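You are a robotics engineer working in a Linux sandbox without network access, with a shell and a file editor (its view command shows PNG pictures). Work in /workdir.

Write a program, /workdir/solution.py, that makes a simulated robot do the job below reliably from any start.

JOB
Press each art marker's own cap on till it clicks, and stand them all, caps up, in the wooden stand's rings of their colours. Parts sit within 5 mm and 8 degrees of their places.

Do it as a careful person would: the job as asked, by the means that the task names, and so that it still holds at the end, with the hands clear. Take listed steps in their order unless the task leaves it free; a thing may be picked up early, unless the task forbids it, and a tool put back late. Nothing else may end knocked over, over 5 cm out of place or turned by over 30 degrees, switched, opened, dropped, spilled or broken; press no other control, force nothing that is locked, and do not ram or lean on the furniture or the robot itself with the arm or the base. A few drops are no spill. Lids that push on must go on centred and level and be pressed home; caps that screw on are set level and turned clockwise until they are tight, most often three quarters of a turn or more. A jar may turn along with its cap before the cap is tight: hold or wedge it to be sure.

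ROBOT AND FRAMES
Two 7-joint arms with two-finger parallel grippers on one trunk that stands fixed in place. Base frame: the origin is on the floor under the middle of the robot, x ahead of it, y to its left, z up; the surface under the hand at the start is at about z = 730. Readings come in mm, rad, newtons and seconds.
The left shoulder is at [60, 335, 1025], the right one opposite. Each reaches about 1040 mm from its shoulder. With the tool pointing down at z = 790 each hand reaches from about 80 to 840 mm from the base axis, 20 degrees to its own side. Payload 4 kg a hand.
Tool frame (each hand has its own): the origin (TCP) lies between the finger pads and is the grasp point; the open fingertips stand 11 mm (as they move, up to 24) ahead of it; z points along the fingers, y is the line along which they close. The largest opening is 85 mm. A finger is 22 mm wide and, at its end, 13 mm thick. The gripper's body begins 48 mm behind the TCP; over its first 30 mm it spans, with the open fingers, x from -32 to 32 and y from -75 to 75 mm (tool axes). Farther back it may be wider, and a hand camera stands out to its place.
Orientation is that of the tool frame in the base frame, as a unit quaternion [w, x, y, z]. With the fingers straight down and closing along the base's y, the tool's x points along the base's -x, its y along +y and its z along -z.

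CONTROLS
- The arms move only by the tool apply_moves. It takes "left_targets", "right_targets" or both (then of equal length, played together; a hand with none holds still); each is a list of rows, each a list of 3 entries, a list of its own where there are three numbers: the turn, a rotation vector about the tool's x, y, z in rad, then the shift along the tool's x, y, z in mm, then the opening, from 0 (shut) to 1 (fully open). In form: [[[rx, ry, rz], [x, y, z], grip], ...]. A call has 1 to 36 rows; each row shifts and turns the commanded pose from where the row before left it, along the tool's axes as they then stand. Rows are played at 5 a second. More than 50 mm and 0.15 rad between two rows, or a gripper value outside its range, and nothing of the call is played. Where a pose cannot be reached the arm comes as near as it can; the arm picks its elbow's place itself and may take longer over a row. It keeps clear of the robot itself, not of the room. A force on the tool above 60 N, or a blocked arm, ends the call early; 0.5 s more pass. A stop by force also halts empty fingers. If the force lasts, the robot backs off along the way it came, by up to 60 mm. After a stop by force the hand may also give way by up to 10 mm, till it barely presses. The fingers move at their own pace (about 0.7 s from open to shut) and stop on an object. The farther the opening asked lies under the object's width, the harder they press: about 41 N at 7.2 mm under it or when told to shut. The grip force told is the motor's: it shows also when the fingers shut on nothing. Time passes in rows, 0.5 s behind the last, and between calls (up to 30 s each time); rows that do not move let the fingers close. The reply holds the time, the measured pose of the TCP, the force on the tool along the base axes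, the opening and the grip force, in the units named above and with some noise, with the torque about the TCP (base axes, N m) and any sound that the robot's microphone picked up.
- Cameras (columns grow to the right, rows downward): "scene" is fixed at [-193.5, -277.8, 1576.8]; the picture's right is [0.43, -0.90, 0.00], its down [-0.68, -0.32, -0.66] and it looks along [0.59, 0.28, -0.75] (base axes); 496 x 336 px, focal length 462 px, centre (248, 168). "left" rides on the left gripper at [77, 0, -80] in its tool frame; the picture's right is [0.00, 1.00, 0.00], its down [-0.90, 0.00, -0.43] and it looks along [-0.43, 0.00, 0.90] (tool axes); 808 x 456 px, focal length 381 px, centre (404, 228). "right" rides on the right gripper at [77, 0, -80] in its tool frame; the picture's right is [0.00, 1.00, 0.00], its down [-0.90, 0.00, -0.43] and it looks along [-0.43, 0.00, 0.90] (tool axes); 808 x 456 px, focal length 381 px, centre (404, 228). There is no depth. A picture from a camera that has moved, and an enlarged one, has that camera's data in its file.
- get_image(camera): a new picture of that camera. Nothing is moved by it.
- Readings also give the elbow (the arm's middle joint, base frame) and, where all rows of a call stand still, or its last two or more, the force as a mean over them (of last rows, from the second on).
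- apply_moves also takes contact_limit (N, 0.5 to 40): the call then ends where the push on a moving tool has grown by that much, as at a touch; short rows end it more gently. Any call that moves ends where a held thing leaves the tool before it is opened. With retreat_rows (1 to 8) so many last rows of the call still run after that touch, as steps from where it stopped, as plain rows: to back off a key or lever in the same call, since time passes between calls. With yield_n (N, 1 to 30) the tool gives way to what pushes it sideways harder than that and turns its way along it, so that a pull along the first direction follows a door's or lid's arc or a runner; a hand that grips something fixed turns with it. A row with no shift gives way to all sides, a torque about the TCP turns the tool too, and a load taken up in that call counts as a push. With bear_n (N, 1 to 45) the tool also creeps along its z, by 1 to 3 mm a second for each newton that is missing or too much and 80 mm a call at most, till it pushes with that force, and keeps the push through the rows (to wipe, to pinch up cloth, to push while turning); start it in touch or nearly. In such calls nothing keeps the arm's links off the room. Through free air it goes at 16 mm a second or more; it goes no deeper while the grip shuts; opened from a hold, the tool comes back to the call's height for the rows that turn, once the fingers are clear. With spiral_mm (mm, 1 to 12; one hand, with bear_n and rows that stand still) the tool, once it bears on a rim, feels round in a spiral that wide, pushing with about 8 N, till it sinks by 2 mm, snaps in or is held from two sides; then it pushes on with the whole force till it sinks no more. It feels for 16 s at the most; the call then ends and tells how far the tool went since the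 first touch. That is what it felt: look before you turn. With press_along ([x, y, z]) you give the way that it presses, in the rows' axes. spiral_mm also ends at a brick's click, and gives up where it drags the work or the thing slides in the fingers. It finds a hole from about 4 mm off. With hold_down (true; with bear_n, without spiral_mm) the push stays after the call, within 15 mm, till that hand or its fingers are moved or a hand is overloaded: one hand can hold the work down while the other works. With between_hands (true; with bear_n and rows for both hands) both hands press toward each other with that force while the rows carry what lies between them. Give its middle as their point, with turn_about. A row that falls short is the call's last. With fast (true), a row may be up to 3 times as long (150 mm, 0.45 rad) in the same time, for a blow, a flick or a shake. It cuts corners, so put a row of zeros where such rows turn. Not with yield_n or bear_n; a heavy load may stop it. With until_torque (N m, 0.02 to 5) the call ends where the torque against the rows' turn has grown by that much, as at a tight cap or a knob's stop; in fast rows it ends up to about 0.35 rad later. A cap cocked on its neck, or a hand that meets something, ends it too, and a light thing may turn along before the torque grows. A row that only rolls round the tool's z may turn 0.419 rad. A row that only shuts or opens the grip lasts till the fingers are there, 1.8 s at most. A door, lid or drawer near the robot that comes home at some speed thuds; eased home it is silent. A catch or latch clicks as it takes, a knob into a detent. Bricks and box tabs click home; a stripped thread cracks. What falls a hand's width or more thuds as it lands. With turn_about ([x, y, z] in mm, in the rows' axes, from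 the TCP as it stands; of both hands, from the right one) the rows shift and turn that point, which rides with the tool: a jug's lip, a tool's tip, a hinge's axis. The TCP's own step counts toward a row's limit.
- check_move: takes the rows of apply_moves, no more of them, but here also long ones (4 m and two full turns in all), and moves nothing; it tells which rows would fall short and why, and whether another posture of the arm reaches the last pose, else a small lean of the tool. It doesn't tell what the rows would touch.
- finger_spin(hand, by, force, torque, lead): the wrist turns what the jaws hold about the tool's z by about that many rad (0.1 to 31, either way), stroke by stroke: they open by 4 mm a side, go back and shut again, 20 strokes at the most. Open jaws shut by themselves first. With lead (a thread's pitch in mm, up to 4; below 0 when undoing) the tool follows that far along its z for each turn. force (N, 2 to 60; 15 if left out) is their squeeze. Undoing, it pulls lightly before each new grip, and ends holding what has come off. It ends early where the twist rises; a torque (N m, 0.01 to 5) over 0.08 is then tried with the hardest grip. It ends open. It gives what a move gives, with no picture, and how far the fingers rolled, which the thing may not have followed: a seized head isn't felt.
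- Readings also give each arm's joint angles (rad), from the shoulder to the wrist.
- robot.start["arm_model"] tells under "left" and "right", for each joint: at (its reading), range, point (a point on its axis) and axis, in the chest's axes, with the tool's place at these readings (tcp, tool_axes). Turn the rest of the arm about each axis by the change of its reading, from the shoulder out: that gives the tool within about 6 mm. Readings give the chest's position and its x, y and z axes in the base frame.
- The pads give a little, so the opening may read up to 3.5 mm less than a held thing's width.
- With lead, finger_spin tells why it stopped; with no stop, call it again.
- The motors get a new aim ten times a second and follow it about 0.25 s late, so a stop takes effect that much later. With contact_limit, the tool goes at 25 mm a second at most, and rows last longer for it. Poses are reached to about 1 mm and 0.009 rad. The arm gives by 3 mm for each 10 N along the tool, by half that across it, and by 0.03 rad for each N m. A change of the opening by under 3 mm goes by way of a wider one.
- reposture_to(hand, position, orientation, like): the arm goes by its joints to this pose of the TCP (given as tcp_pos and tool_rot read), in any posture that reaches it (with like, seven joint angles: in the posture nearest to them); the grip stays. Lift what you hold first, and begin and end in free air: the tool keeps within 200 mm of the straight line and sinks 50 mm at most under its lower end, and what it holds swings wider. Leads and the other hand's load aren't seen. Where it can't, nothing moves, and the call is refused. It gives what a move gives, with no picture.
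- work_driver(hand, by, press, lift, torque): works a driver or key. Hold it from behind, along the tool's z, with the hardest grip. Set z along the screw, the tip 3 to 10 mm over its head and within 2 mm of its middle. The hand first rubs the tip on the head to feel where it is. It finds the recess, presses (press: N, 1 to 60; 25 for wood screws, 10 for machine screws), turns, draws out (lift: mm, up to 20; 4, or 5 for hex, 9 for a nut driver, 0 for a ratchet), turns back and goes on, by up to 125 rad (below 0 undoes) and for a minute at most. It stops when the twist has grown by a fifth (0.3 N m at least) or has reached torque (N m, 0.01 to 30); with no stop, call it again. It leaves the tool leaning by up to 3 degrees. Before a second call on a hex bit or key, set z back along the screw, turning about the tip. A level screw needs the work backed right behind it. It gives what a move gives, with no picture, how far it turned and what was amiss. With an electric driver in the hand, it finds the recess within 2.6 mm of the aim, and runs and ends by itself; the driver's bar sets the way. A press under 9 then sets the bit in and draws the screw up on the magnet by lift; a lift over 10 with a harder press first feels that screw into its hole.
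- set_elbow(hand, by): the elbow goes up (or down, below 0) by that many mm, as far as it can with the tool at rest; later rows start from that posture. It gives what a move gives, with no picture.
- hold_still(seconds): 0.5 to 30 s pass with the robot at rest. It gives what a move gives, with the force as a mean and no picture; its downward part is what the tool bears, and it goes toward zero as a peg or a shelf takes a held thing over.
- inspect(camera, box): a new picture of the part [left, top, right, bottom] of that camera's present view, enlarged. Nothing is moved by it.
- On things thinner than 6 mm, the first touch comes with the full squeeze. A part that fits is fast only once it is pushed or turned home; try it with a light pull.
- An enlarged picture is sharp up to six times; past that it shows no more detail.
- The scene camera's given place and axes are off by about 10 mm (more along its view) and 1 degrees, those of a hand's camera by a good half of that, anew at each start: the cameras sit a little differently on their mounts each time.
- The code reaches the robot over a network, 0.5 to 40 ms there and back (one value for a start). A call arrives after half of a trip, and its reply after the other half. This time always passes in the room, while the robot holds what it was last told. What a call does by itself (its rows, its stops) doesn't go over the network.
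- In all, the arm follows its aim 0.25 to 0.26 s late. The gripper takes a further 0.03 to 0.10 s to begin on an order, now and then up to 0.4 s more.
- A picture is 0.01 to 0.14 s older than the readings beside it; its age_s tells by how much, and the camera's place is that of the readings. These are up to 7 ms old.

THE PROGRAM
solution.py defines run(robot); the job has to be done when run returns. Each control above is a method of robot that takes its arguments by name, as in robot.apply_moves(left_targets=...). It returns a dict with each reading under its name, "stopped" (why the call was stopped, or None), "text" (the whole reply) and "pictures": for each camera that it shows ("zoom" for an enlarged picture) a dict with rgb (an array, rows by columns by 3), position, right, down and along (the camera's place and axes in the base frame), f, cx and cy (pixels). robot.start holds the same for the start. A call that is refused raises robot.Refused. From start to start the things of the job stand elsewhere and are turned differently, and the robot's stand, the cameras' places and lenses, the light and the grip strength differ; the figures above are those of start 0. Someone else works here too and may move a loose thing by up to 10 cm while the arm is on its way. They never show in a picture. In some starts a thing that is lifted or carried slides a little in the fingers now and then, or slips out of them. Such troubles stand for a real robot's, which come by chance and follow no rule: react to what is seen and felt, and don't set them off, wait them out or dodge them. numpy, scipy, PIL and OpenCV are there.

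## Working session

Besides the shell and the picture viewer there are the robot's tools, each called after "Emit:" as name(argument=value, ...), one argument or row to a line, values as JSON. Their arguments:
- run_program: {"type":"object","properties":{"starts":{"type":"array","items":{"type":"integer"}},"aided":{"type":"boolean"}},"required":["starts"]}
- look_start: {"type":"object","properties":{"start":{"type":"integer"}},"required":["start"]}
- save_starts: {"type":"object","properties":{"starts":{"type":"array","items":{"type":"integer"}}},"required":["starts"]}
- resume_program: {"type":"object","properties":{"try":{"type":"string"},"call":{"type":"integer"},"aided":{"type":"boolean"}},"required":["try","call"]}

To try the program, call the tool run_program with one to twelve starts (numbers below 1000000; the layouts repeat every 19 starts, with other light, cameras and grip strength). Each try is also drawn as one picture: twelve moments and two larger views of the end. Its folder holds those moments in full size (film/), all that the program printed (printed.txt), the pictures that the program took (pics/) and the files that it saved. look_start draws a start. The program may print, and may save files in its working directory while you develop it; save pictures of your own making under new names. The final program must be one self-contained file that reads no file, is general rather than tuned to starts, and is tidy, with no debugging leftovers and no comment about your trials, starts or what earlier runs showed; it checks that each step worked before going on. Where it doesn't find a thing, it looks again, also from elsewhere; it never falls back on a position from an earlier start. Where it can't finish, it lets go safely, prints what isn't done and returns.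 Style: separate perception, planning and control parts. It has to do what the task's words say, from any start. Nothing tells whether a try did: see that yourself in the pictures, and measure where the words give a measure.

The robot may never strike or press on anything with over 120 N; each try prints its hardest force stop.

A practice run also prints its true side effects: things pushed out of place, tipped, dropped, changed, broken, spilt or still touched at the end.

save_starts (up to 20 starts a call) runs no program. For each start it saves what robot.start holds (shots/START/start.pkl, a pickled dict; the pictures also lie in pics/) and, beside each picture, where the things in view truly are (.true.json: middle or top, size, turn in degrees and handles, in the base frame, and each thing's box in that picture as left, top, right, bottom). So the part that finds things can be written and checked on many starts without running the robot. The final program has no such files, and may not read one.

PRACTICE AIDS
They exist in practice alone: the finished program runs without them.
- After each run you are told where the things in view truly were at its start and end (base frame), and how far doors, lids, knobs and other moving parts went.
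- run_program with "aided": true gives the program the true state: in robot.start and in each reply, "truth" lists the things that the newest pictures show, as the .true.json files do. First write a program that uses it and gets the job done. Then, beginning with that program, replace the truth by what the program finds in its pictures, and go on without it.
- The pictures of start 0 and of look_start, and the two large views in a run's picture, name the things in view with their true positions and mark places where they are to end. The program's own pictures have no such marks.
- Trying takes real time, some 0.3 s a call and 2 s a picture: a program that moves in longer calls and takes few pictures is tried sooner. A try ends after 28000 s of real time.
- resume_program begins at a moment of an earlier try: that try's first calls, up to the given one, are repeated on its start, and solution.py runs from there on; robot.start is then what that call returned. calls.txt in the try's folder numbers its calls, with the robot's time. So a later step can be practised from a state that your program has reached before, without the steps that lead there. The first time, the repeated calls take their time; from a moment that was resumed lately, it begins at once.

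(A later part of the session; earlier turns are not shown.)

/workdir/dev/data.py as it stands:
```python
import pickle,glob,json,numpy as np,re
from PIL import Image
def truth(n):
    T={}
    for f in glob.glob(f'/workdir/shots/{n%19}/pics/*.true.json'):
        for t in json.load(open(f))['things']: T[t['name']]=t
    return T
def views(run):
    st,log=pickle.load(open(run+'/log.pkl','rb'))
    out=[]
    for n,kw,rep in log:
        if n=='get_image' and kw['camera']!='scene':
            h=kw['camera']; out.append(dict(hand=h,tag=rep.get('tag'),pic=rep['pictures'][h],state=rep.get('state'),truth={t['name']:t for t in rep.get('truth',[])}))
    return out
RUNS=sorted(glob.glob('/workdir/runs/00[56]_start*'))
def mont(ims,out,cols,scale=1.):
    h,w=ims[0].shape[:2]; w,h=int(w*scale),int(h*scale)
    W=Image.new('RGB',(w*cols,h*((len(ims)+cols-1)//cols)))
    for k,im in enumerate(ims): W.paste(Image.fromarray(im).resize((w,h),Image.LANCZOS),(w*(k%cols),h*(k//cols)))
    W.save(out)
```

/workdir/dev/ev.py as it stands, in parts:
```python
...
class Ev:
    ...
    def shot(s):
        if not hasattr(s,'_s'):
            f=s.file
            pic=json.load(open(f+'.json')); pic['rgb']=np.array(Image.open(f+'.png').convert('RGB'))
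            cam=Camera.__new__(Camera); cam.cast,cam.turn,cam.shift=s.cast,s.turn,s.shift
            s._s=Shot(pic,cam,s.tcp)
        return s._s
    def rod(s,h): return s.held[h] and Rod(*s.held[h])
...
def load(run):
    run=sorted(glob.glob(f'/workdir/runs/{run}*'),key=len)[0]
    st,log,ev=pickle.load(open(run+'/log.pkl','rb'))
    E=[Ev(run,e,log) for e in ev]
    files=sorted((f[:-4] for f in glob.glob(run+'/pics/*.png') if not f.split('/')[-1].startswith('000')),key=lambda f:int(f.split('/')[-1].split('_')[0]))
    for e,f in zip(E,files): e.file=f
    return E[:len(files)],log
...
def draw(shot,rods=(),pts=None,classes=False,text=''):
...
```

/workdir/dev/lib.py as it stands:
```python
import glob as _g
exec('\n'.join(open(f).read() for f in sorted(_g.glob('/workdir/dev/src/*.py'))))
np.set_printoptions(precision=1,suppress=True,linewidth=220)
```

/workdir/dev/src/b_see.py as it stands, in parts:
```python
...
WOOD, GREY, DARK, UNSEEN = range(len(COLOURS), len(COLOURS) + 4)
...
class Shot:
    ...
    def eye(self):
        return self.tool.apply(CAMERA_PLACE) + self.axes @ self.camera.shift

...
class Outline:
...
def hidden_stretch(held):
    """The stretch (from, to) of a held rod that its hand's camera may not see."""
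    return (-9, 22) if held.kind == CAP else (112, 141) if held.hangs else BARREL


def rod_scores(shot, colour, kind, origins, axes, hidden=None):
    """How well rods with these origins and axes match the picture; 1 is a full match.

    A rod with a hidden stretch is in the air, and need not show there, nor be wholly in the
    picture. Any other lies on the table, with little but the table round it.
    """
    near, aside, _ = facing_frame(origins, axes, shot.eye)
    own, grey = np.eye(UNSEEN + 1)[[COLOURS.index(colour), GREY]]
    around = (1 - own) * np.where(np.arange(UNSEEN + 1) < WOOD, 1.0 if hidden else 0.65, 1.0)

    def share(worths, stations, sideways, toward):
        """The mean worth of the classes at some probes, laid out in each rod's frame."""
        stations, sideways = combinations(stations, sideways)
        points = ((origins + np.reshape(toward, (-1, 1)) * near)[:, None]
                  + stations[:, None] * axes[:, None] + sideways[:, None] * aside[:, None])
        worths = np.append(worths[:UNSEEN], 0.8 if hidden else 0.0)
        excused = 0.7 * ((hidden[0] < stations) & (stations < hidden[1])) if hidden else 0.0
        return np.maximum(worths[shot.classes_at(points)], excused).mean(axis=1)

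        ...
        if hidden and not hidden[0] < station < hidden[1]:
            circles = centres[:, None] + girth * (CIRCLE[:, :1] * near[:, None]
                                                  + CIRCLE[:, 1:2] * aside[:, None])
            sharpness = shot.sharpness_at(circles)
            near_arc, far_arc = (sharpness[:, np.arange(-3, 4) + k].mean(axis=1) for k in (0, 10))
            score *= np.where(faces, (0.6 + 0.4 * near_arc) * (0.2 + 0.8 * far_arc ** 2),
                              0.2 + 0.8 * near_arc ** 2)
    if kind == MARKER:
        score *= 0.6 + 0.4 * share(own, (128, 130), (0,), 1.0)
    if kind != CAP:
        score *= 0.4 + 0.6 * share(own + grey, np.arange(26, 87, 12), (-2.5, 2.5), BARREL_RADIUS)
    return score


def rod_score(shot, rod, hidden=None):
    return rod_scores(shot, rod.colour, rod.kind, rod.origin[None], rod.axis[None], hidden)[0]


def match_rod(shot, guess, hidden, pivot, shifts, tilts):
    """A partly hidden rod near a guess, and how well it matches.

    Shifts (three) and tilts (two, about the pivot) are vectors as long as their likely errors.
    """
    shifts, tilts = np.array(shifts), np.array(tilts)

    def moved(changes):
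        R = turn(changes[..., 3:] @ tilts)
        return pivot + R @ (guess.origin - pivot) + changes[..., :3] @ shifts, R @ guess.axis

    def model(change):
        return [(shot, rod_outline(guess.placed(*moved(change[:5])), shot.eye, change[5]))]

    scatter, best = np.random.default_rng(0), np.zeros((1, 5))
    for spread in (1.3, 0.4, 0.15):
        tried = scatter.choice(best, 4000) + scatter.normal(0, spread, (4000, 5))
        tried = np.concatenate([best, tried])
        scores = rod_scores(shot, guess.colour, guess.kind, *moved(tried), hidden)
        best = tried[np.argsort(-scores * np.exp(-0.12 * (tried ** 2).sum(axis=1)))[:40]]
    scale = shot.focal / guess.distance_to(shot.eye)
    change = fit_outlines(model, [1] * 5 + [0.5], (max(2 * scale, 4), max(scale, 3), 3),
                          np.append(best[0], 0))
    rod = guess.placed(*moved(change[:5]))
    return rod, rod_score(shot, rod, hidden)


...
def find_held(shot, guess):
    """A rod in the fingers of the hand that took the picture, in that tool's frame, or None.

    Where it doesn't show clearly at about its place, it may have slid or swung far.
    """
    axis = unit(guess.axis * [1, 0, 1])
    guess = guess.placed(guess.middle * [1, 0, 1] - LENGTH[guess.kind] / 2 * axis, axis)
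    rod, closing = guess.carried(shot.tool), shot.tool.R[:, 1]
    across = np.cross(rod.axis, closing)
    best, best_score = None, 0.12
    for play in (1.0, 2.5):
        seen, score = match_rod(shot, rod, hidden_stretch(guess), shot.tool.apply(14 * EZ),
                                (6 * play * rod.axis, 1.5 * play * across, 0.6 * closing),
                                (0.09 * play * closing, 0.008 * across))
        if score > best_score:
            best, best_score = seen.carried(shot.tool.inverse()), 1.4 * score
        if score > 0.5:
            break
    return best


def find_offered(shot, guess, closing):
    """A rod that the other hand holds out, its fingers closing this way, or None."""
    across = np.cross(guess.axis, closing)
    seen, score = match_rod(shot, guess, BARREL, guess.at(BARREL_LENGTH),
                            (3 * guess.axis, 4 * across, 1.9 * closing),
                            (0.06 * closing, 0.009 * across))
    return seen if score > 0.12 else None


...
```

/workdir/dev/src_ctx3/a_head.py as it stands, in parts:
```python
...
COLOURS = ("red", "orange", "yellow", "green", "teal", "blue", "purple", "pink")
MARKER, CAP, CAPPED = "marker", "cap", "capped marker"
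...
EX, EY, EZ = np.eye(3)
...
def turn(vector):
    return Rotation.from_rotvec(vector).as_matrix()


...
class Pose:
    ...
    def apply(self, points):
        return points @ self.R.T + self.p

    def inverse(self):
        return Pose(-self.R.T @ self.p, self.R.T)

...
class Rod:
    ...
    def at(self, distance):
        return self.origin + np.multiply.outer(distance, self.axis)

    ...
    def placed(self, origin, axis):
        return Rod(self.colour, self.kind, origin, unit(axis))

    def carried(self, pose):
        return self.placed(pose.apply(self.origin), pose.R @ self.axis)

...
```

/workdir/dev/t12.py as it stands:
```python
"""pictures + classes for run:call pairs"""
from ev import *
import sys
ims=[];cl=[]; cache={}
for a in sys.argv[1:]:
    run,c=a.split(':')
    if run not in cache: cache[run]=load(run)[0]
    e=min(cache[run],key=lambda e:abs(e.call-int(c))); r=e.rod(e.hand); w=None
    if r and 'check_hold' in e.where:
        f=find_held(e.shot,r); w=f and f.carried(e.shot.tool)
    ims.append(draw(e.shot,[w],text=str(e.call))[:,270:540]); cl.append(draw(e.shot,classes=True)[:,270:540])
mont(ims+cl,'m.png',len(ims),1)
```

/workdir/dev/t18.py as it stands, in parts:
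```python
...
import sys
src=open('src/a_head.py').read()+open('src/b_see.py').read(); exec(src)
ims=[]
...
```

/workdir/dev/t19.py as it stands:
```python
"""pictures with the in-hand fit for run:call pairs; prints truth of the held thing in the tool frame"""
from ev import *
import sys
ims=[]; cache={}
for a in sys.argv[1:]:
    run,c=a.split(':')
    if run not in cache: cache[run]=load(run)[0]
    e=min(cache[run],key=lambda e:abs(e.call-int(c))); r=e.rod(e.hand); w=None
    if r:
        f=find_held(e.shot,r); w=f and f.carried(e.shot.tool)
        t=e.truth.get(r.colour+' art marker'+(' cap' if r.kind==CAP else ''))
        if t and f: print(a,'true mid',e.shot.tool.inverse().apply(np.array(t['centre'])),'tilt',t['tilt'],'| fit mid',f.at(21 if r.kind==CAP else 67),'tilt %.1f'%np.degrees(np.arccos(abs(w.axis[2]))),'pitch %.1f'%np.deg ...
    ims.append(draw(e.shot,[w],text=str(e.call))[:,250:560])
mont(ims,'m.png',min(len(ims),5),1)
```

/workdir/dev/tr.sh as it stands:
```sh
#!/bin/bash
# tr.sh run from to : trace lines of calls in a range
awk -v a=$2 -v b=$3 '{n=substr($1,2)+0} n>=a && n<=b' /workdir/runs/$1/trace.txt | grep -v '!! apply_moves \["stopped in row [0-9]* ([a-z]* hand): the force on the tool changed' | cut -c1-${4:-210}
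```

View /workdir/dev/m.png

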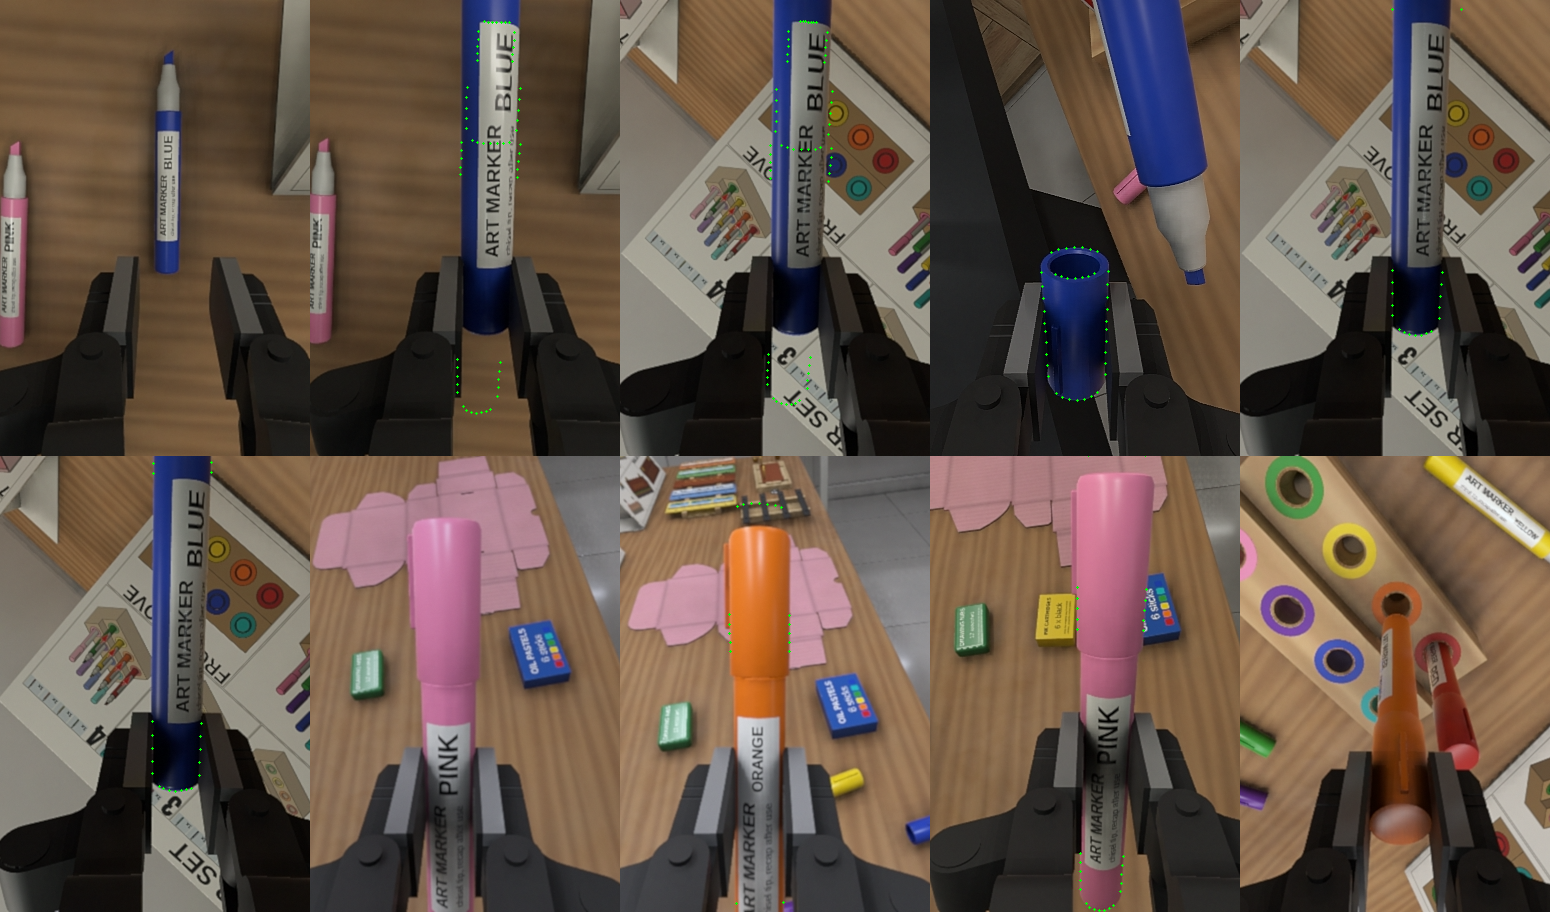

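```bash
cd /workdir/dev; python t12.py 010_start16:50 010_start16:233 010_start16:450 011_start11:280 010_start1:493 010_start16:519 >/dev/null; cp m.png m2.png; python - <<'E'
from ev import *
ims=[];cl=[]
for run,c in (('011_start11',281),('011_start11',357),('011_start9',591),('010_start19',52),('010_start16',51),('010_start16',451)):
    e=min(load(run)[0],key=lambda e:abs(e.call-c)); ims.append(draw(e.shot,text=str(e.call))[:,270:540]); cl.append(draw(e.shot,classes=True)[:,270:540])
mont(ims+cl,'m.png',6,1)
E
```

```text
(no output)
```

View /workdir/dev/m2.png

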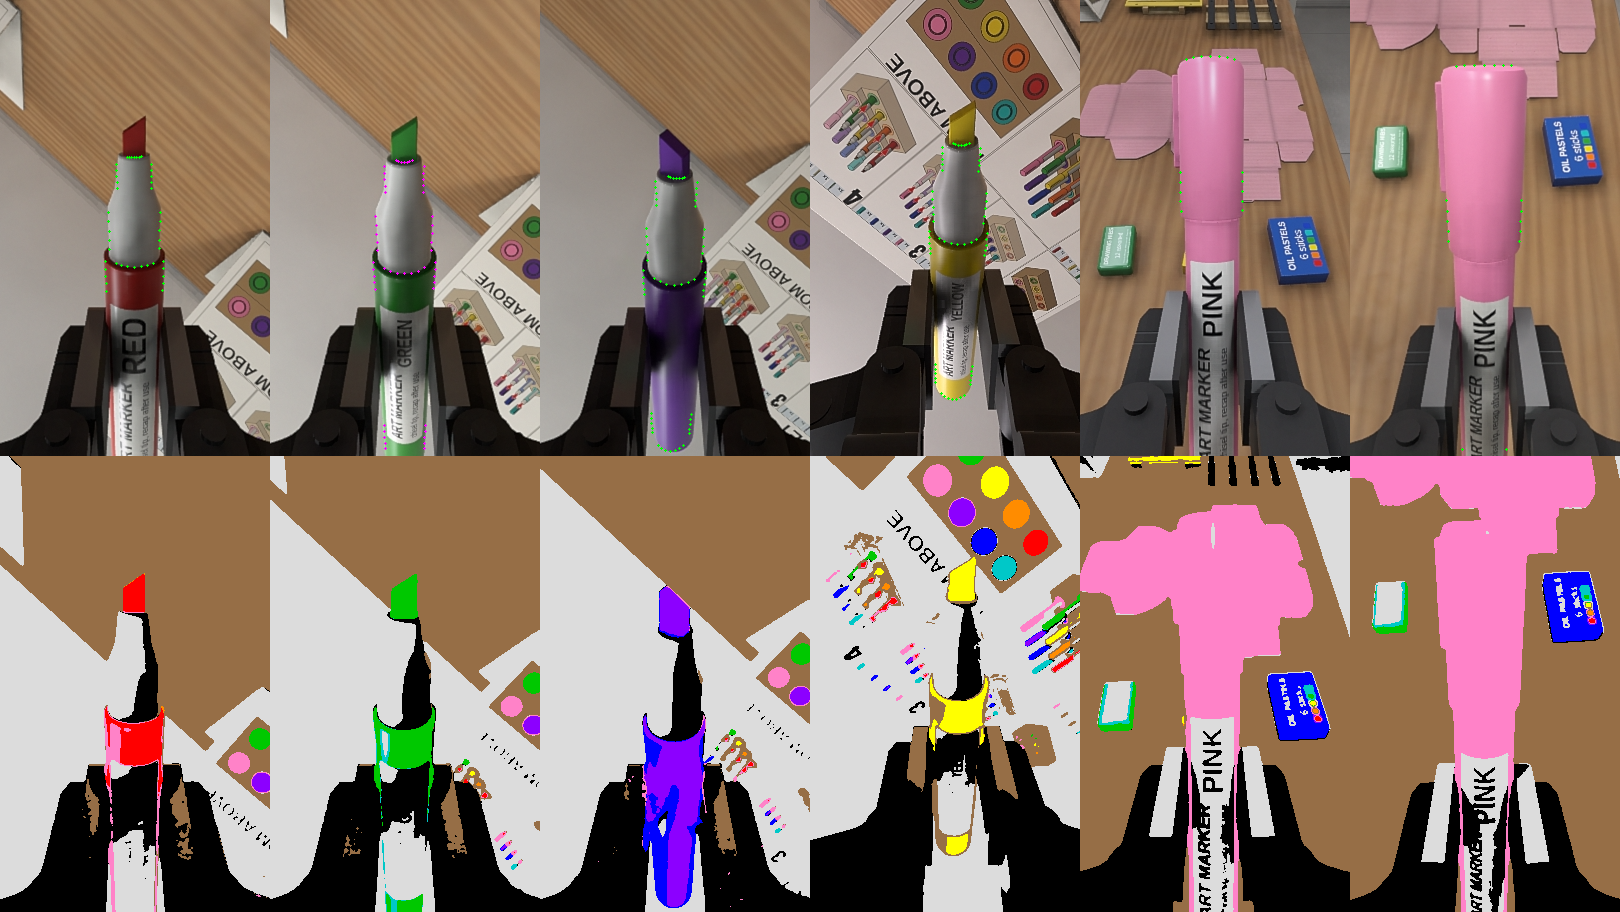

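View /workdir/dev/m.png

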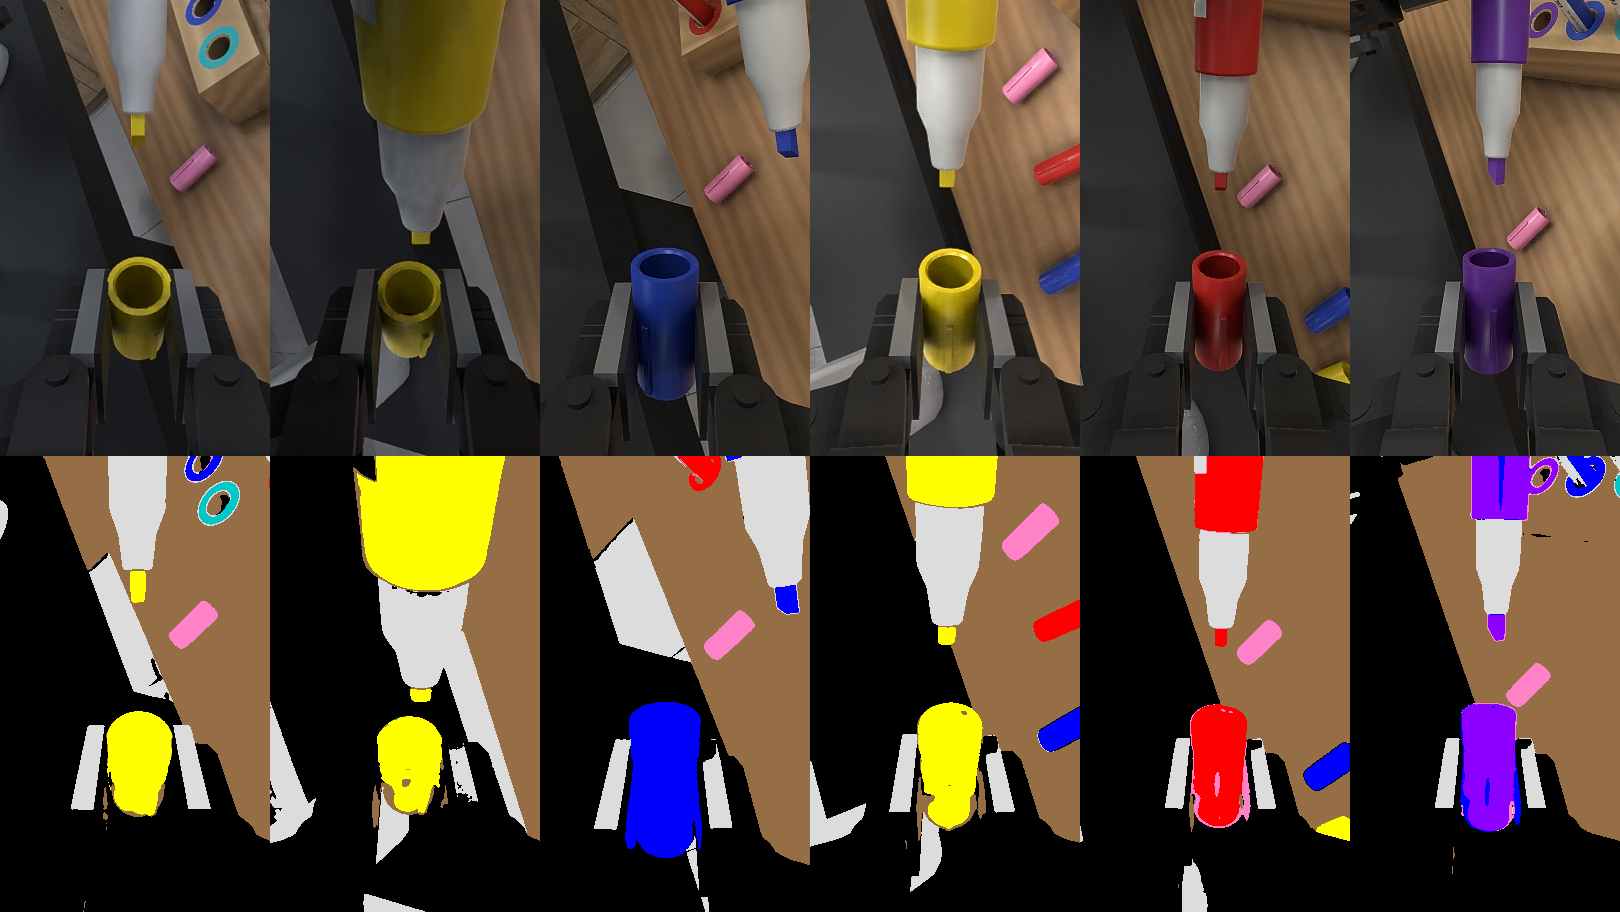

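```bash
cd /workdir/dev; cat > ed.py <<'E'
class Ed:
    def __init__(s,p): s.p='/workdir/dev/'+p; s.s=open(s.p).read()
    def rep(s,a,b):
        assert s.s.count(a)==1,(s.s.count(a),a)
        s.s=s.s.replace(a,b)
    def between(s,a,b,new):
        i=s.s.index(a); j=s.s.index(b,i) if b else len(s.s); s.s=s.s[:i]+new+s.s[j:]
    def save(s): open(s.p,'w').write(s.s)
E
python - <<'E'
from ed import Ed
e=Ed('src/b_see.py')
e.rep('''    own, grey = np.eye(UNSEEN + 1)[[COLOURS.index(colour), GREY]]
''','''    own, grey, dark = np.eye(UNSEEN + 1)[[COLOURS.index(colour), GREY, DARK]]
    grey += 0.85 * dark if hidden else 0.0
''')
e.rep('''        score *= 0.6 + 0.4 * share(own, (128, 130), (0,), 1.0)
''','''        score *= 0.6 + 0.4 * share(own, (128, 130), (0,), 1.0)
        score *= 0.3 + 0.7 * share(around, (123, 130), (-6, 6), 0.0)
''')
e.rep("excused = 0.7 * (","excused = 0.6 * (")
e.rep("def match_rod(shot, guess, hidden, pivot, shifts, tilts):","def match_rod(shot, guess, hidden, pivot, shifts, tilts, trust=0.12):")
e.rep("np.exp(-0.12 * (tried","np.exp(-trust * (tried")
e.between("    best, best_score = None, 0.12","def find_offered",'''    (near, near_score), (far, far_score) = (
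        match_rod(shot, rod, hidden_stretch(guess), shot.tool.apply(14 * EZ),
                  (slide * rod.axis, sink * across, 0.6 * closing), (swing * closing, 0.008 * across), trust)
        for slide, sink, swing, trust in ((6, 1.5, 0.09, 0.12), (10, 6, 0.22, 0.03)))
    seen, score = (far, far_score) if far_score > 1.3 * near_score else (near, near_score)
    return seen.carried(shot.tool.inverse()) if score > 0.12 else None


''')
e.save()
E
cat > t20.py <<'E'
"""in-hand fits from priors shifted like a slide"""
from ev import *
import sys,time
tags=sys.argv[1]; step=int(sys.argv[2]); rng=np.random.default_rng(1); out=[]; k=0
for run in sys.argv[3:]:
  E,log=load(run)
  for e in E:
    if e.where[-1]!='check_hold': continue
    g=e.rod(e.hand); tag='h' if g.hangs else {MARKER:'m',CAP:'c',CAPPED:'k'}[g.kind]
    if tag not in tags: continue
    k+=1
    if k%step: continue
    t=e.truth.get(g.colour+' art marker'+(' cap' if tag=='c' else ''))
    t0=time.time(); r=find_held(e.shot,g); t0=time.time()-t0
    sc=lambda r:rod_score(e.shot,r.carried(e.shot.tool),hidden_stretch(r)) if r else 0
    err=lambda r:(np.linalg.norm(r.carried(e.shot.tool).at(21 if tag=='c' else 67)-t['centre']),abs(np.degrees(np.arccos(abs(r.carried(e.shot.tool).axis[2])))-min(t['tilt'],180-t['tilt']))) if r and t else (np.nan,np.nan)
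    a=rng.uniform(0,2*np.pi); R=turn(rng.choice([-1,1])*rng.uniform(0.1,0.35)*EY); pv=14*EZ
    sh=rng.uniform(5,11)*np.array([np.cos(a),0,np.sin(a)]); b=r or g
    r2=find_held(e.shot,b.placed(pv+R@(b.origin-pv)+sh,R@b.axis))
    d=(np.linalg.norm(r2.middle-b.middle),np.degrees(np.arccos(min(r2.axis@b.axis,1)))) if r2 else (np.nan,np.nan)
    out.append((tag,sc(r),*err(r),sc(r2),*d,t0))
    if not r or sc(r)<0.33 or err(r)[0]>3.5 or err(r)[1]>3 or not(d[0]<3 and d[1]<3): print(run[4:],e.call,tag,g.colour,e.where[-2],'sc %.2f err %.1f %.1f | slid sc %.2f off %.1f %.1f'%out[-1][1:7])
    del e._s
for tag in tags:
    o=np.array([x[1:] for x in out if x[0]==tag])
    if len(o): print(tag,len(o),'score pct',np.percentile(o[:,0],[0,5,50]).round(2).tolist(),'err',np.nanmedian(o[:,1:3],0),'recovered %.2f'%np.mean((o[:,4]<3)&(o[:,5]<3)),'t %.1f'%o[:,6].mean())
E
(python t20.py mk 2 010_start16 011_start11 011_start9 011_start5 > o1 & python t20.py ch 2 010_start16 011_start11 011_start9 011_start5 > o2; wait); cat o1 o2; python t19.py 011_start11:281 011_start9:529
```

```text
start16 98 m orange fetch sc 0.63 err 0.7 1.9 | slid sc 0.64 off 3.0 5.0
start16 125 k orange hand_over sc 0.51 err 0.9 0.5 | slid sc 0.49 off 3.4 2.1
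start16 242 k green hand_over sc 0.66 err 0.2 1.9 | slid sc 0.65 off 3.1 0.3
start16 337 m blue fetch sc 0.58 err 1.4 0.8 | slid sc 0.57 off 5.2 7.7
start16 462 k purple hand_over sc 0.77 err 0.7 0.2 | slid sc 0.64 off 4.6 2.6
start16 506 m pink try_cap sc 0.53 err 0.9 2.2 | slid sc 0.53 off 1.8 3.7
start11 60 k red hand_over sc 0.72 err 1.0 1.2 | slid sc 0.63 off 3.0 0.3
start11 314 m yellow try_cap sc 0.57 err 1.2 0.3 | slid sc 0.54 off 4.9 6.9
start11 356 m yellow try_cap sc 0.52 err 1.3 0.0 | slid sc 0.42 off 8.6 10.9
start9 98 k red hand_over sc 0.71 err 1.9 1.2 | slid sc 0.66 off 3.5 3.2
start9 147 m orange try_cap sc 0.55 err 1.4 0.1 | slid sc 0.54 off 3.4 2.5
start9 350 m green fetch sc 0.83 err 0.6 0.1 | slid sc 0.69 off 7.1 3.4
start9 498 k teal hand_over sc 0.34 err 1.3 2.6 | slid sc 0.16 off 7.6 1.7
start9 567 m blue try_cap sc 0.36 err 47.5 34.8 | slid sc 0.14 off 15.5 12.0
start9 579 m blue try_cap sc 0.38 err 13.4 9.5 | slid sc 0.48 off 10.9 8.7
start9 598 k blue hand_over sc 0.31 err 1.8 1.2 | slid sc 0.37 off 14.1 12.0
start9 690 m pink fetch sc 0.81 err 0.8 0.8 | slid sc 0.63 off 7.2 8.4
start9 720 k pink hand_over sc 0.00 err nan nan | slid sc 0.30 off 7.7 3.0
start5 92 k red hand_over sc 0.76 err 0.8 0.2 | slid sc 0.68 off 3.3 0.6
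start5 143 m orange try_cap sc 0.48 err 1.5 0.1 | slid sc 0.43 off 6.9 7.9
start5 190 k orange fetch sc 0.54 err 1.4 0.4 | slid sc 0.54 off 6.0 5.0
start5 293 m yellow try_cap sc 0.42 err 1.2 0.8 | slid sc 0.51 off 6.4 8.6
start5 332 m green fetch sc 0.74 err 1.3 2.9 | slid sc 0.60 off 3.7 6.9
start5 381 k green hand_over sc 0.74 err 0.5 1.0 | slid sc 0.68 off 4.1 0.3
start5 490 m blue fetch sc 0.63 err 1.3 0.6 | slid sc 0.58 off 4.5 4.6
start5 584 m purple try_cap sc 0.46 err 1.1 0.2 | slid sc 0.40 off 7.0 6.2
start5 649 k pink hand_over sc 0.00 err nan nan | slid sc 0.00 off nan nan
m 36 score pct [0.36, 0.38, 0.57] err [1.2 0.5] recovered 0.58 t 1.2
k 18 score pct [0.0, 0.0, 0.69] err [1.  1.1] recovered 0.33 t 1.2
start16 109 c orange fetch sc 0.91 err 1.6 1.3 | slid sc 0.87 off 7.1 0.5
start16 137 h orange stand_up sc 0.86 err 1.0 0.0 | slid sc 0.80 off 8.4 2.4
start16 227 c green fetch sc 1.00 err 2.0 0.8 | slid sc 0.95 off 3.5 3.4
start16 256 h green stand_up sc 0.80 err 1.3 0.1 | slid sc 0.78 off 4.2 1.2
start16 294 c teal try_cap sc 0.95 err 1.9 0.6 | slid sc 0.80 off 9.4 16.8
start16 348 c blue fetch sc 0.88 err 2.3 0.6 | slid sc 0.81 off 7.8 4.4
start16 376 h blue stand_up sc 0.80 err 1.3 0.3 | slid sc 0.90 off 4.3 1.2
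start16 397 h blue stand_up sc 0.73 err 2.2 1.1 | slid sc 0.84 off 16.2 6.7
start16 451 c purple try_cap sc 0.92 err 1.4 0.7 | slid sc 0.96 off 2.4 24.4
start16 500 c pink fetch sc 0.89 err 1.9 1.0 | slid sc 0.89 off 2.4 5.8
start11 226 c yellow fetch sc 0.86 err 1.5 0.8 | slid sc 0.77 off 5.2 5.3
start11 281 c yellow try_cap sc 1.00 err 2.2 0.2 | slid sc 1.00 off 3.7 0.6
start11 292 c yellow try_cap sc 0.77 err 4.1 1.2 | slid sc 0.80 off 2.9 1.5
start11 310 c yellow try_cap sc 0.72 err 2.0 0.1 | slid sc 0.85 off 21.4 29.2
start11 325 c yellow try_cap sc 0.68 err 1.3 0.2 | slid sc 0.68 off 3.7 0.5
start11 350 c yellow try_cap sc 0.64 err 0.9 0.5 | slid sc 0.74 off 6.6 17.0
start9 56 c red fetch sc 1.00 err 1.3 1.4 | slid sc 1.00 off 6.6 1.9
start9 141 c orange fetch sc 0.97 err 1.1 1.7 | slid sc 0.96 off 4.0 2.3
start9 389 c green try_cap sc 0.84 err 0.4 0.6 | slid sc 0.76 off 9.2 10.1
start9 611 h blue bring_over_ring sc 0.90 err 0.7 0.3 | slid sc 0.89 off 5.1 1.7
start9 700 c pink fetch sc 0.90 err 1.3 0.4 | slid sc 0.86 off 3.1 7.1
start5 58 c red try_cap sc 1.00 err 1.9 0.4 | slid sc 0.85 off 7.3 8.7
start5 242 c yellow fetch sc 1.00 err 1.7 0.8 | slid sc 0.96 off 0.7 3.5
start5 521 c blue fetch sc 1.00 err 1.4 1.0 | slid sc 1.00 off 2.8 29.3
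start5 547 h blue bring_over_ring sc 0.91 err 1.1 0.3 | slid sc 1.00 off 6.6 2.0
start5 585 c purple try_cap sc 0.99 err 1.9 0.6 | slid sc 0.93 off 5.2 8.4
start5 633 c pink fetch sc 0.90 err nan nan | slid sc 0.82 off 8.1 9.3
start5 660 h pink bring_over_ring sc 0.91 err 0.9 0.4 | slid sc 0.78 off 4.0 3.6
c 35 score pct [0.64, 0.71, 0.92] err [1.6 0.6] recovered 0.43 t 1.0
h 16 score pct [0.65, 0.71, 0.9] err [1.3 0.3] recovered 0.56 t 1.4
011_start11:281 true mid [-8.3  0.6 23.3] tilt 136 | fit mid [-6.3 -0.  23.1] tilt 43.8 pitch -29.7 w None
011_start9:529 true mid [52.6  0.2 33.2] tilt 90 | fit mid [16.1 -0.1 15.2] tilt 70.0 pitch -5.0 w None
```

```bash
cd /workdir/dev; cat > moved.py <<'E'
"""when things truly changed place while not held"""
from ev import *
import sys
E,log=load(sys.argv[1]); last={}
for e in E:
    for n,t in e.truth.items():
        c=np.array(t['centre'])
        if n in last and np.linalg.norm(c-last[n][0])>2.5 and (c[2]<750 or 'stand' in n) and (last[n][0][2]<750 or 'stand' in n): print(last[n][1],'-',e.call,n,last[n][0],'->',c,'yaw',last[n][2],t['yaw'],e.where[-2:])
        last[n]=(c,e.call,t['yaw'])
E
python moved.py 011_start9; echo; python moved.py 011_start12; ./tr.sh 011_start9 25 45; ./tr.sh 011_start9 186 205;  ./tr.sh 011_start9 460 480
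```

```text
27 - 36 red art marker [559. 218. 738.] -> [553. 216. 738.] yaw -90.0 -90.0 ['search', 'view']
188 - 197 orange art marker [571.  40. 738.] -> [563.  50. 739.] yaw -178.0 -172.0 ['search', 'view']
188 - 197 orange art marker cap [573. -14. 739.] -> [572.  -3. 739.] yaw 96.0 98.0 ['search', 'view']
200 - 206 marker stand [460. -36. 761.] -> [454. -36. 761.] yaw -20.0 -20.0 ['fetch', 'check_hold']

253 - 263 yellow art marker [326.  48. 738.] -> [246.  10. 738.] yaw 180.0 -176.0 ['pick_up', 'approach']
[30]    feel left True went 23.7 of 27.0 z 755.4 F [-0.3  0.   1.5] tip None
[32]    !! apply_moves ['stopped in row 6 (left hand): the held thing left the tool; the commanded pose is now the measured one']
[32] MISHAP fetch a move ended early: stopped in row 6 (left hand): the held thing left the tool; the commanded pose is now the measured one
[33] > fetch red marker t=65 sw 22 14
[33] > search red marker t=65 sw 22 14
[42]    feel left True went 24.2 of 27.0 z 754.6 F [-0.3  1.   0.5] tip None
[45]    held marker mid [ 0.2 -0.  16.7] d [ 0.3  0.8 -0.9] daxis [-0.  -0.3  0.5] score 0.78
[45] > fetch red cap t=80 sw 25 14
[191]    feel left True went 24.4 of 27.0 z 756.8 F [0.4 0.2 0.3] tip None
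[193]    !! apply_moves ['heard: thud', 'stopped in row 6 (left hand): the held thing left the tool; the commanded pose is now the measured one']
[193] MISHAP fetch a move ended early: stopped in row 6 (left hand): the held thing left the tool; the commanded pose is now the measured one
[194] > fetch orange capped marker t=337 sw 35 21
[194] > search orange capped marker t=337 sw 35 21
[203]    feel left True went 24.3 of 27.0 z 757.0 F [-0.1  0.1  0.2] tip None
[462]    held cap mid [-1.9  0.  17. ] d [-0.4  0.   0.9] daxis [ 0.   0.7 -0.3] score 0.96
[462] > press_cap t=781 sw 29 27
[465]    !! apply_moves ['heard: thud', 'stopped in row 11 (left hand): the held thing left the tool; the commanded pose is now the measured one']
[465] MISHAP press_cap a move ended early: stopped in row 11 (left hand): the held thing left the tool; the commanded pose is now the measured one
[466] > fetch teal marker t=789 sw 31 53
[466] > search teal marker t=789 sw 31 53
[480]    feel left True went 22.9 of 27.0 z 756.6 F [-0.3 -0.6  1.3] tip None
```

```bash
cd /workdir/dev; python - <<'E'
from ev import *
E,log=load('011_start9')
for k in range(198,208):
    n,kw,r=log[k-1]
    if 'left_tcp_pos' in r: print(k,n,np.array(r['left_tcp_pos']),np.array(r['left_force']),r['left_width'],np.round(Rotation.from_quat(r['left_tool_rot'][1:]+r['left_tool_rot'][:1]).as_matrix()[:,[0,2]].T,2).tolist())
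es=[e for e in E if 186<=e.call<=207]
mont([draw(e.shot,text=str(e.call)) for e in es],'m.png',2,0.9)
E
```

```text
198 apply_moves [518.4  45.  991.1] [-0.2 -0.1 -0.4] 23.0 [[0.14, -0.99, -0.0], [0.17, 0.03, -0.98]]
199 apply_moves [535.1  45.4 884.3] [ 0.1 -1.  -0.2] 23.0 [[0.14, -0.99, -0.0], [0.17, 0.03, -0.98]]
201 apply_moves [558.3  52.  778.6] [-0.1  0.3  0.3] 23.0 [[0.15, -0.99, 0.0], [0.17, 0.02, -0.99]]
202 apply_moves [555.4  49.4 780.8] [-0.2 -0.4  0.5] 23.0 [[0.14, -0.99, -0.0], [0.17, 0.03, -0.98]]
203 apply_moves [560.6  48.9 757. ] [-0.1  0.1  0.2] 23.0 [[0.14, -0.99, -0.0], [0.17, 0.03, -0.98]]
204 apply_moves [560.6  48.9 757.1] [-0.1 -0.2  0.7] 15.9 [[0.14, -0.99, -0.0], [0.17, 0.03, -0.98]]
205 apply_moves [535.7  47.9 884.6] [ 0.4 -0.2  0.7] 15.9 [[0.14, -0.99, 0.0], [0.17, 0.02, -0.98]]
207 apply_moves [536.2  48.4 883.7] [ 0.3 -0.1  0.1] 15.9 [[0.14, -0.99, 0.0], [0.17, 0.02, -0.98]]
```

View /workdir/dev/m.png

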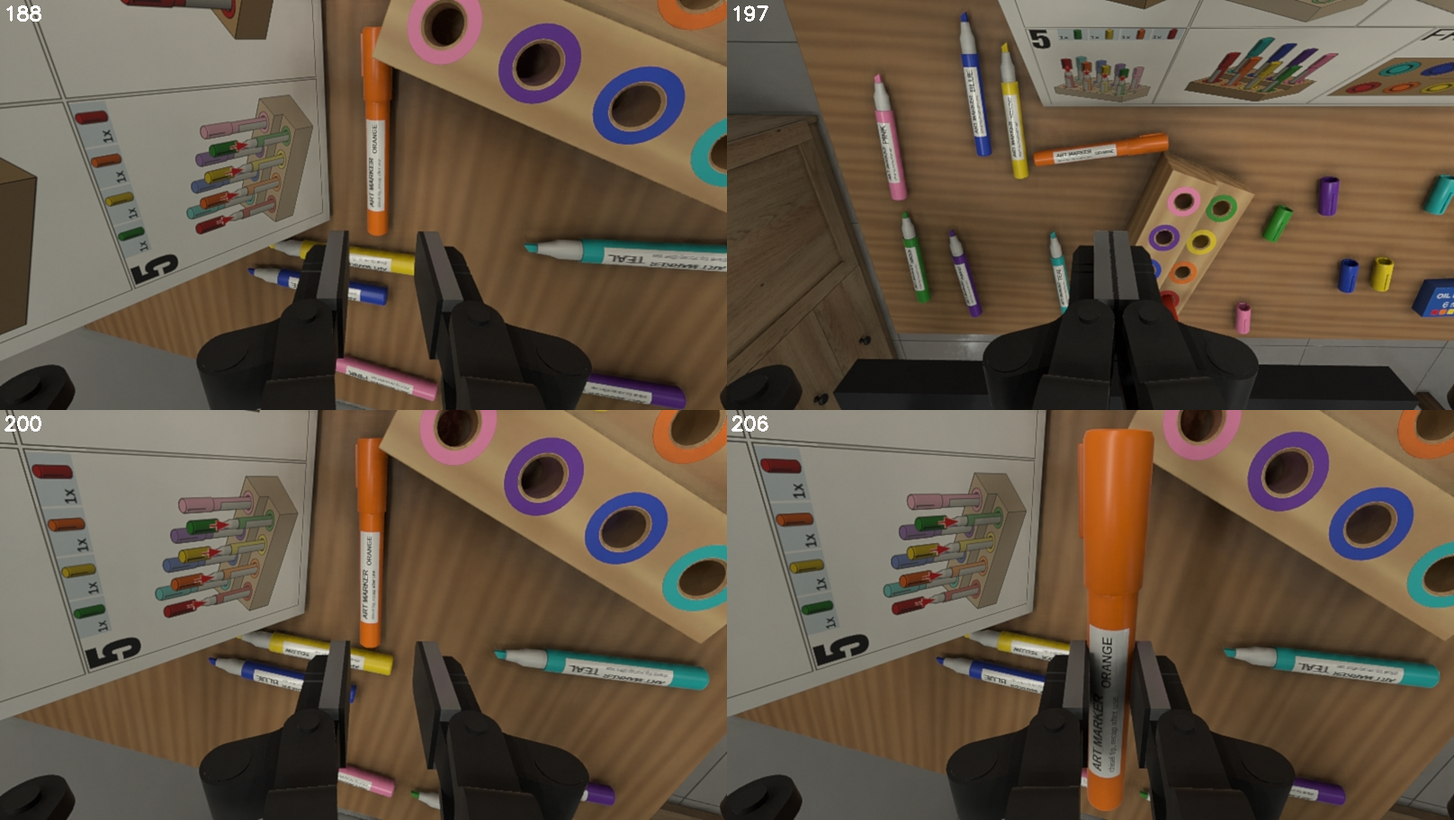

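```bash
cd /workdir/dev; wc -l src/*; cat src/a_head.py; cat build.py
```

```text
  179 src/a_head.py
  546 src/b_see.py
  319 src/c_plan.py
  124 src/d_control.py
  457 src/e_task.py
 1625 total
"""Cap eight art markers and stand them in the rings of their colours.

For each colour the left hand takes the marker and the right hand its cap. The cap is pressed on
in the air till it clicks, the right hand takes the marker over by the end of its cap, and lowers
it into its ring. Lengths are in mm and angles in rad, in the base frame unless said otherwise.
"""
from dataclasses import dataclass

import cv2
import numpy as np
from scipy.optimize import least_squares
from scipy.spatial.transform import Rotation

# ======================================================================================
# The things and the robot
# ======================================================================================

COLOURS = ("red", "orange", "yellow", "green", "teal", "blue", "purple", "pink")
MARKER, CAP, CAPPED = "marker", "cap", "capped marker"
LENGTH = {MARKER: 134.0, CAP: 42.0, CAPPED: 142.0}
BARREL_LENGTH, BARREL_RADIUS, CAP_RADIUS = 100.0, 7.6, 8.9
RADIUS = {MARKER: BARREL_RADIUS, CAP: CAP_RADIUS, CAPPED: CAP_RADIUS}

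TABLE = 730.0
STAND_HALF = (92.0, 48.0)
TIER_HEIGHTS = (44.0, 62.0)
RING_PITCH, RING_RADIUS, RING_INNER = 44.0, 15.9, 10.3
HOLE_DEPTH = 36.0

HANDS = ("left", "right")
SIDE = {"left": 1.0, "right": -1.0}
OTHER = {"left": "right", "right": "left"}
FULL_OPENING = 85.0
CAMERA_PLACE = np.array([77.0, 0.0, -80.0])
CAMERA_AXES = np.array([[0.0, -0.9026, -0.4305], [1.0, 0.0, 0.0], [0.0, -0.4305, 0.9026]])

# ======================================================================================
# Geometry
# ======================================================================================

EX, EY, EZ = np.eye(3)
DOWN = np.diag([-1.0, 1.0, -1.0])
rad = np.radians


def turn(vector):
    return Rotation.from_rotvec(vector).as_matrix()


def turn_vector(matrix):
    return Rotation.from_matrix(matrix).as_rotvec()


def unit(vector):
    vector = np.asarray(vector, float)
    return vector / np.maximum(np.linalg.norm(vector, axis=-1, keepdims=True), 1e-12)


def level(heading):
    """The horizontal unit vector, or vectors, of a heading."""
    return np.stack([np.cos(heading), np.sin(heading), np.zeros_like(heading)], axis=-1)


def heading_of(vector):
    return float(np.arctan2(vector[1], vector[0]))


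def wrap(angle):
    return (angle + np.pi) % (2 * np.pi) - np.pi


def axes_from(x, z):
    """The axes whose x is given and whose z lies nearest to the given one."""
    x = unit(x)
    y = unit(np.cross(z, x))
    return np.stack(np.broadcast_arrays(x, y, np.cross(x, y)), axis=-1)


def combinations(*choices):
    """Every combination of the choices, as one array for each."""
    return [values.ravel() for values in np.meshgrid(*choices, indexing="ij")]


def turns(axis, angles):
    return turn(np.multiply.outer(angles, axis))


@dataclass
class Pose:
    """A position and axes, or arrays of them from which one is to be chosen."""
    p: np.ndarray
    R: np.ndarray

    def __getitem__(self, index):
        return Pose(self.p[index], self.R[index])

    def apply(self, points):
        return points @ self.R.T + self.p

    def inverse(self):
        return Pose(-self.R.T @ self.p, self.R.T)

    def shifted(self, shift):
        return Pose(self.p + shift, self.R)

    def backed(self, distance):
        return self.shifted(-distance * self.R[..., 2])

    def raised_to(self, height):
        return self.shifted(max(height - self.p[2], 0.0) * EZ)

    def backed_to(self, height):
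        return self.backed(max(height - self.p[2], 0.0) / max(-self.R[2, 2], 0.5))


@dataclass
class Rod:
    """A marker from its tail toward its nib, or a cap from its closed end toward its mouth."""
    colour: str
    kind: str
    origin: np.ndarray
    axis: np.ndarray

    def at(self, distance):
        return self.origin + np.multiply.outer(distance, self.axis)

    @property
    def end(self):
        return self.at(LENGTH[self.kind])

    @property
    def middle(self):
        return self.at(LENGTH[self.kind] / 2)

    @property
    def hangs(self):
        """Of a rod in a tool's frame: whether it points away along the fingers."""
        return self.axis[2] < -0.7

    def placed(self, origin, axis):
        return Rod(self.colour, self.kind, origin, unit(axis))

    def carried(self, pose):
        return self.placed(pose.apply(self.origin), pose.R @ self.axis)

    def shifted(self, shift):
        return self.placed(self.origin + shift, self.axis)

    def reversed(self):
        return self.placed(self.end, -self.axis)

    def distance_to(self, points):
        stations = np.clip((points - self.origin) @ self.axis, 0.0, LENGTH[self.kind])
        return np.linalg.norm(points - self.at(stations), axis=-1)


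@dataclass
class Stand:
    """The stand's middle on the table and its heading. The first four colours are the low tier."""
    x: float
    y: float
    heading: float

    @property
    def pose(self):
        return Pose(np.array([self.x, self.y, TABLE]), turn(self.heading * EZ))

    def ring(self, colour):
        return self.pose.apply(RING_PLACES[COLOURS.index(colour)])

    def seat(self, colour):
        """The capped marker as it is to stand in the end."""
        return Rod(colour, CAPPED, self.ring(colour) - HOLE_DEPTH * EZ, EZ)


RING_PLACES = np.array([[(k - 1.5) * RING_PITCH, (tier - 0.5) * STAND_HALF[1], TIER_HEIGHTS[tier]]
                        for tier in (0, 1) for k in range(4)])


import sys,glob
src='\n\n'.join(open(f).read().rstrip('\n')+'\n' for f in sorted(glob.glob('/workdir/dev/src/*.py')))
if len(sys.argv)>1 and sys.argv[1]=='final': open('/workdir/solution.py','w').write(src)
else:
    lim=sys.argv[1] if len(sys.argv)>1 else '8'; tl=sys.argv[2] if len(sys.argv)>2 else '3000'
    open('/workdir/solution.py','w').write(src+f'\nLIMIT={lim}; TLIMIT={tl}\n'+open('/workdir/dev/devtail.py').read())
```

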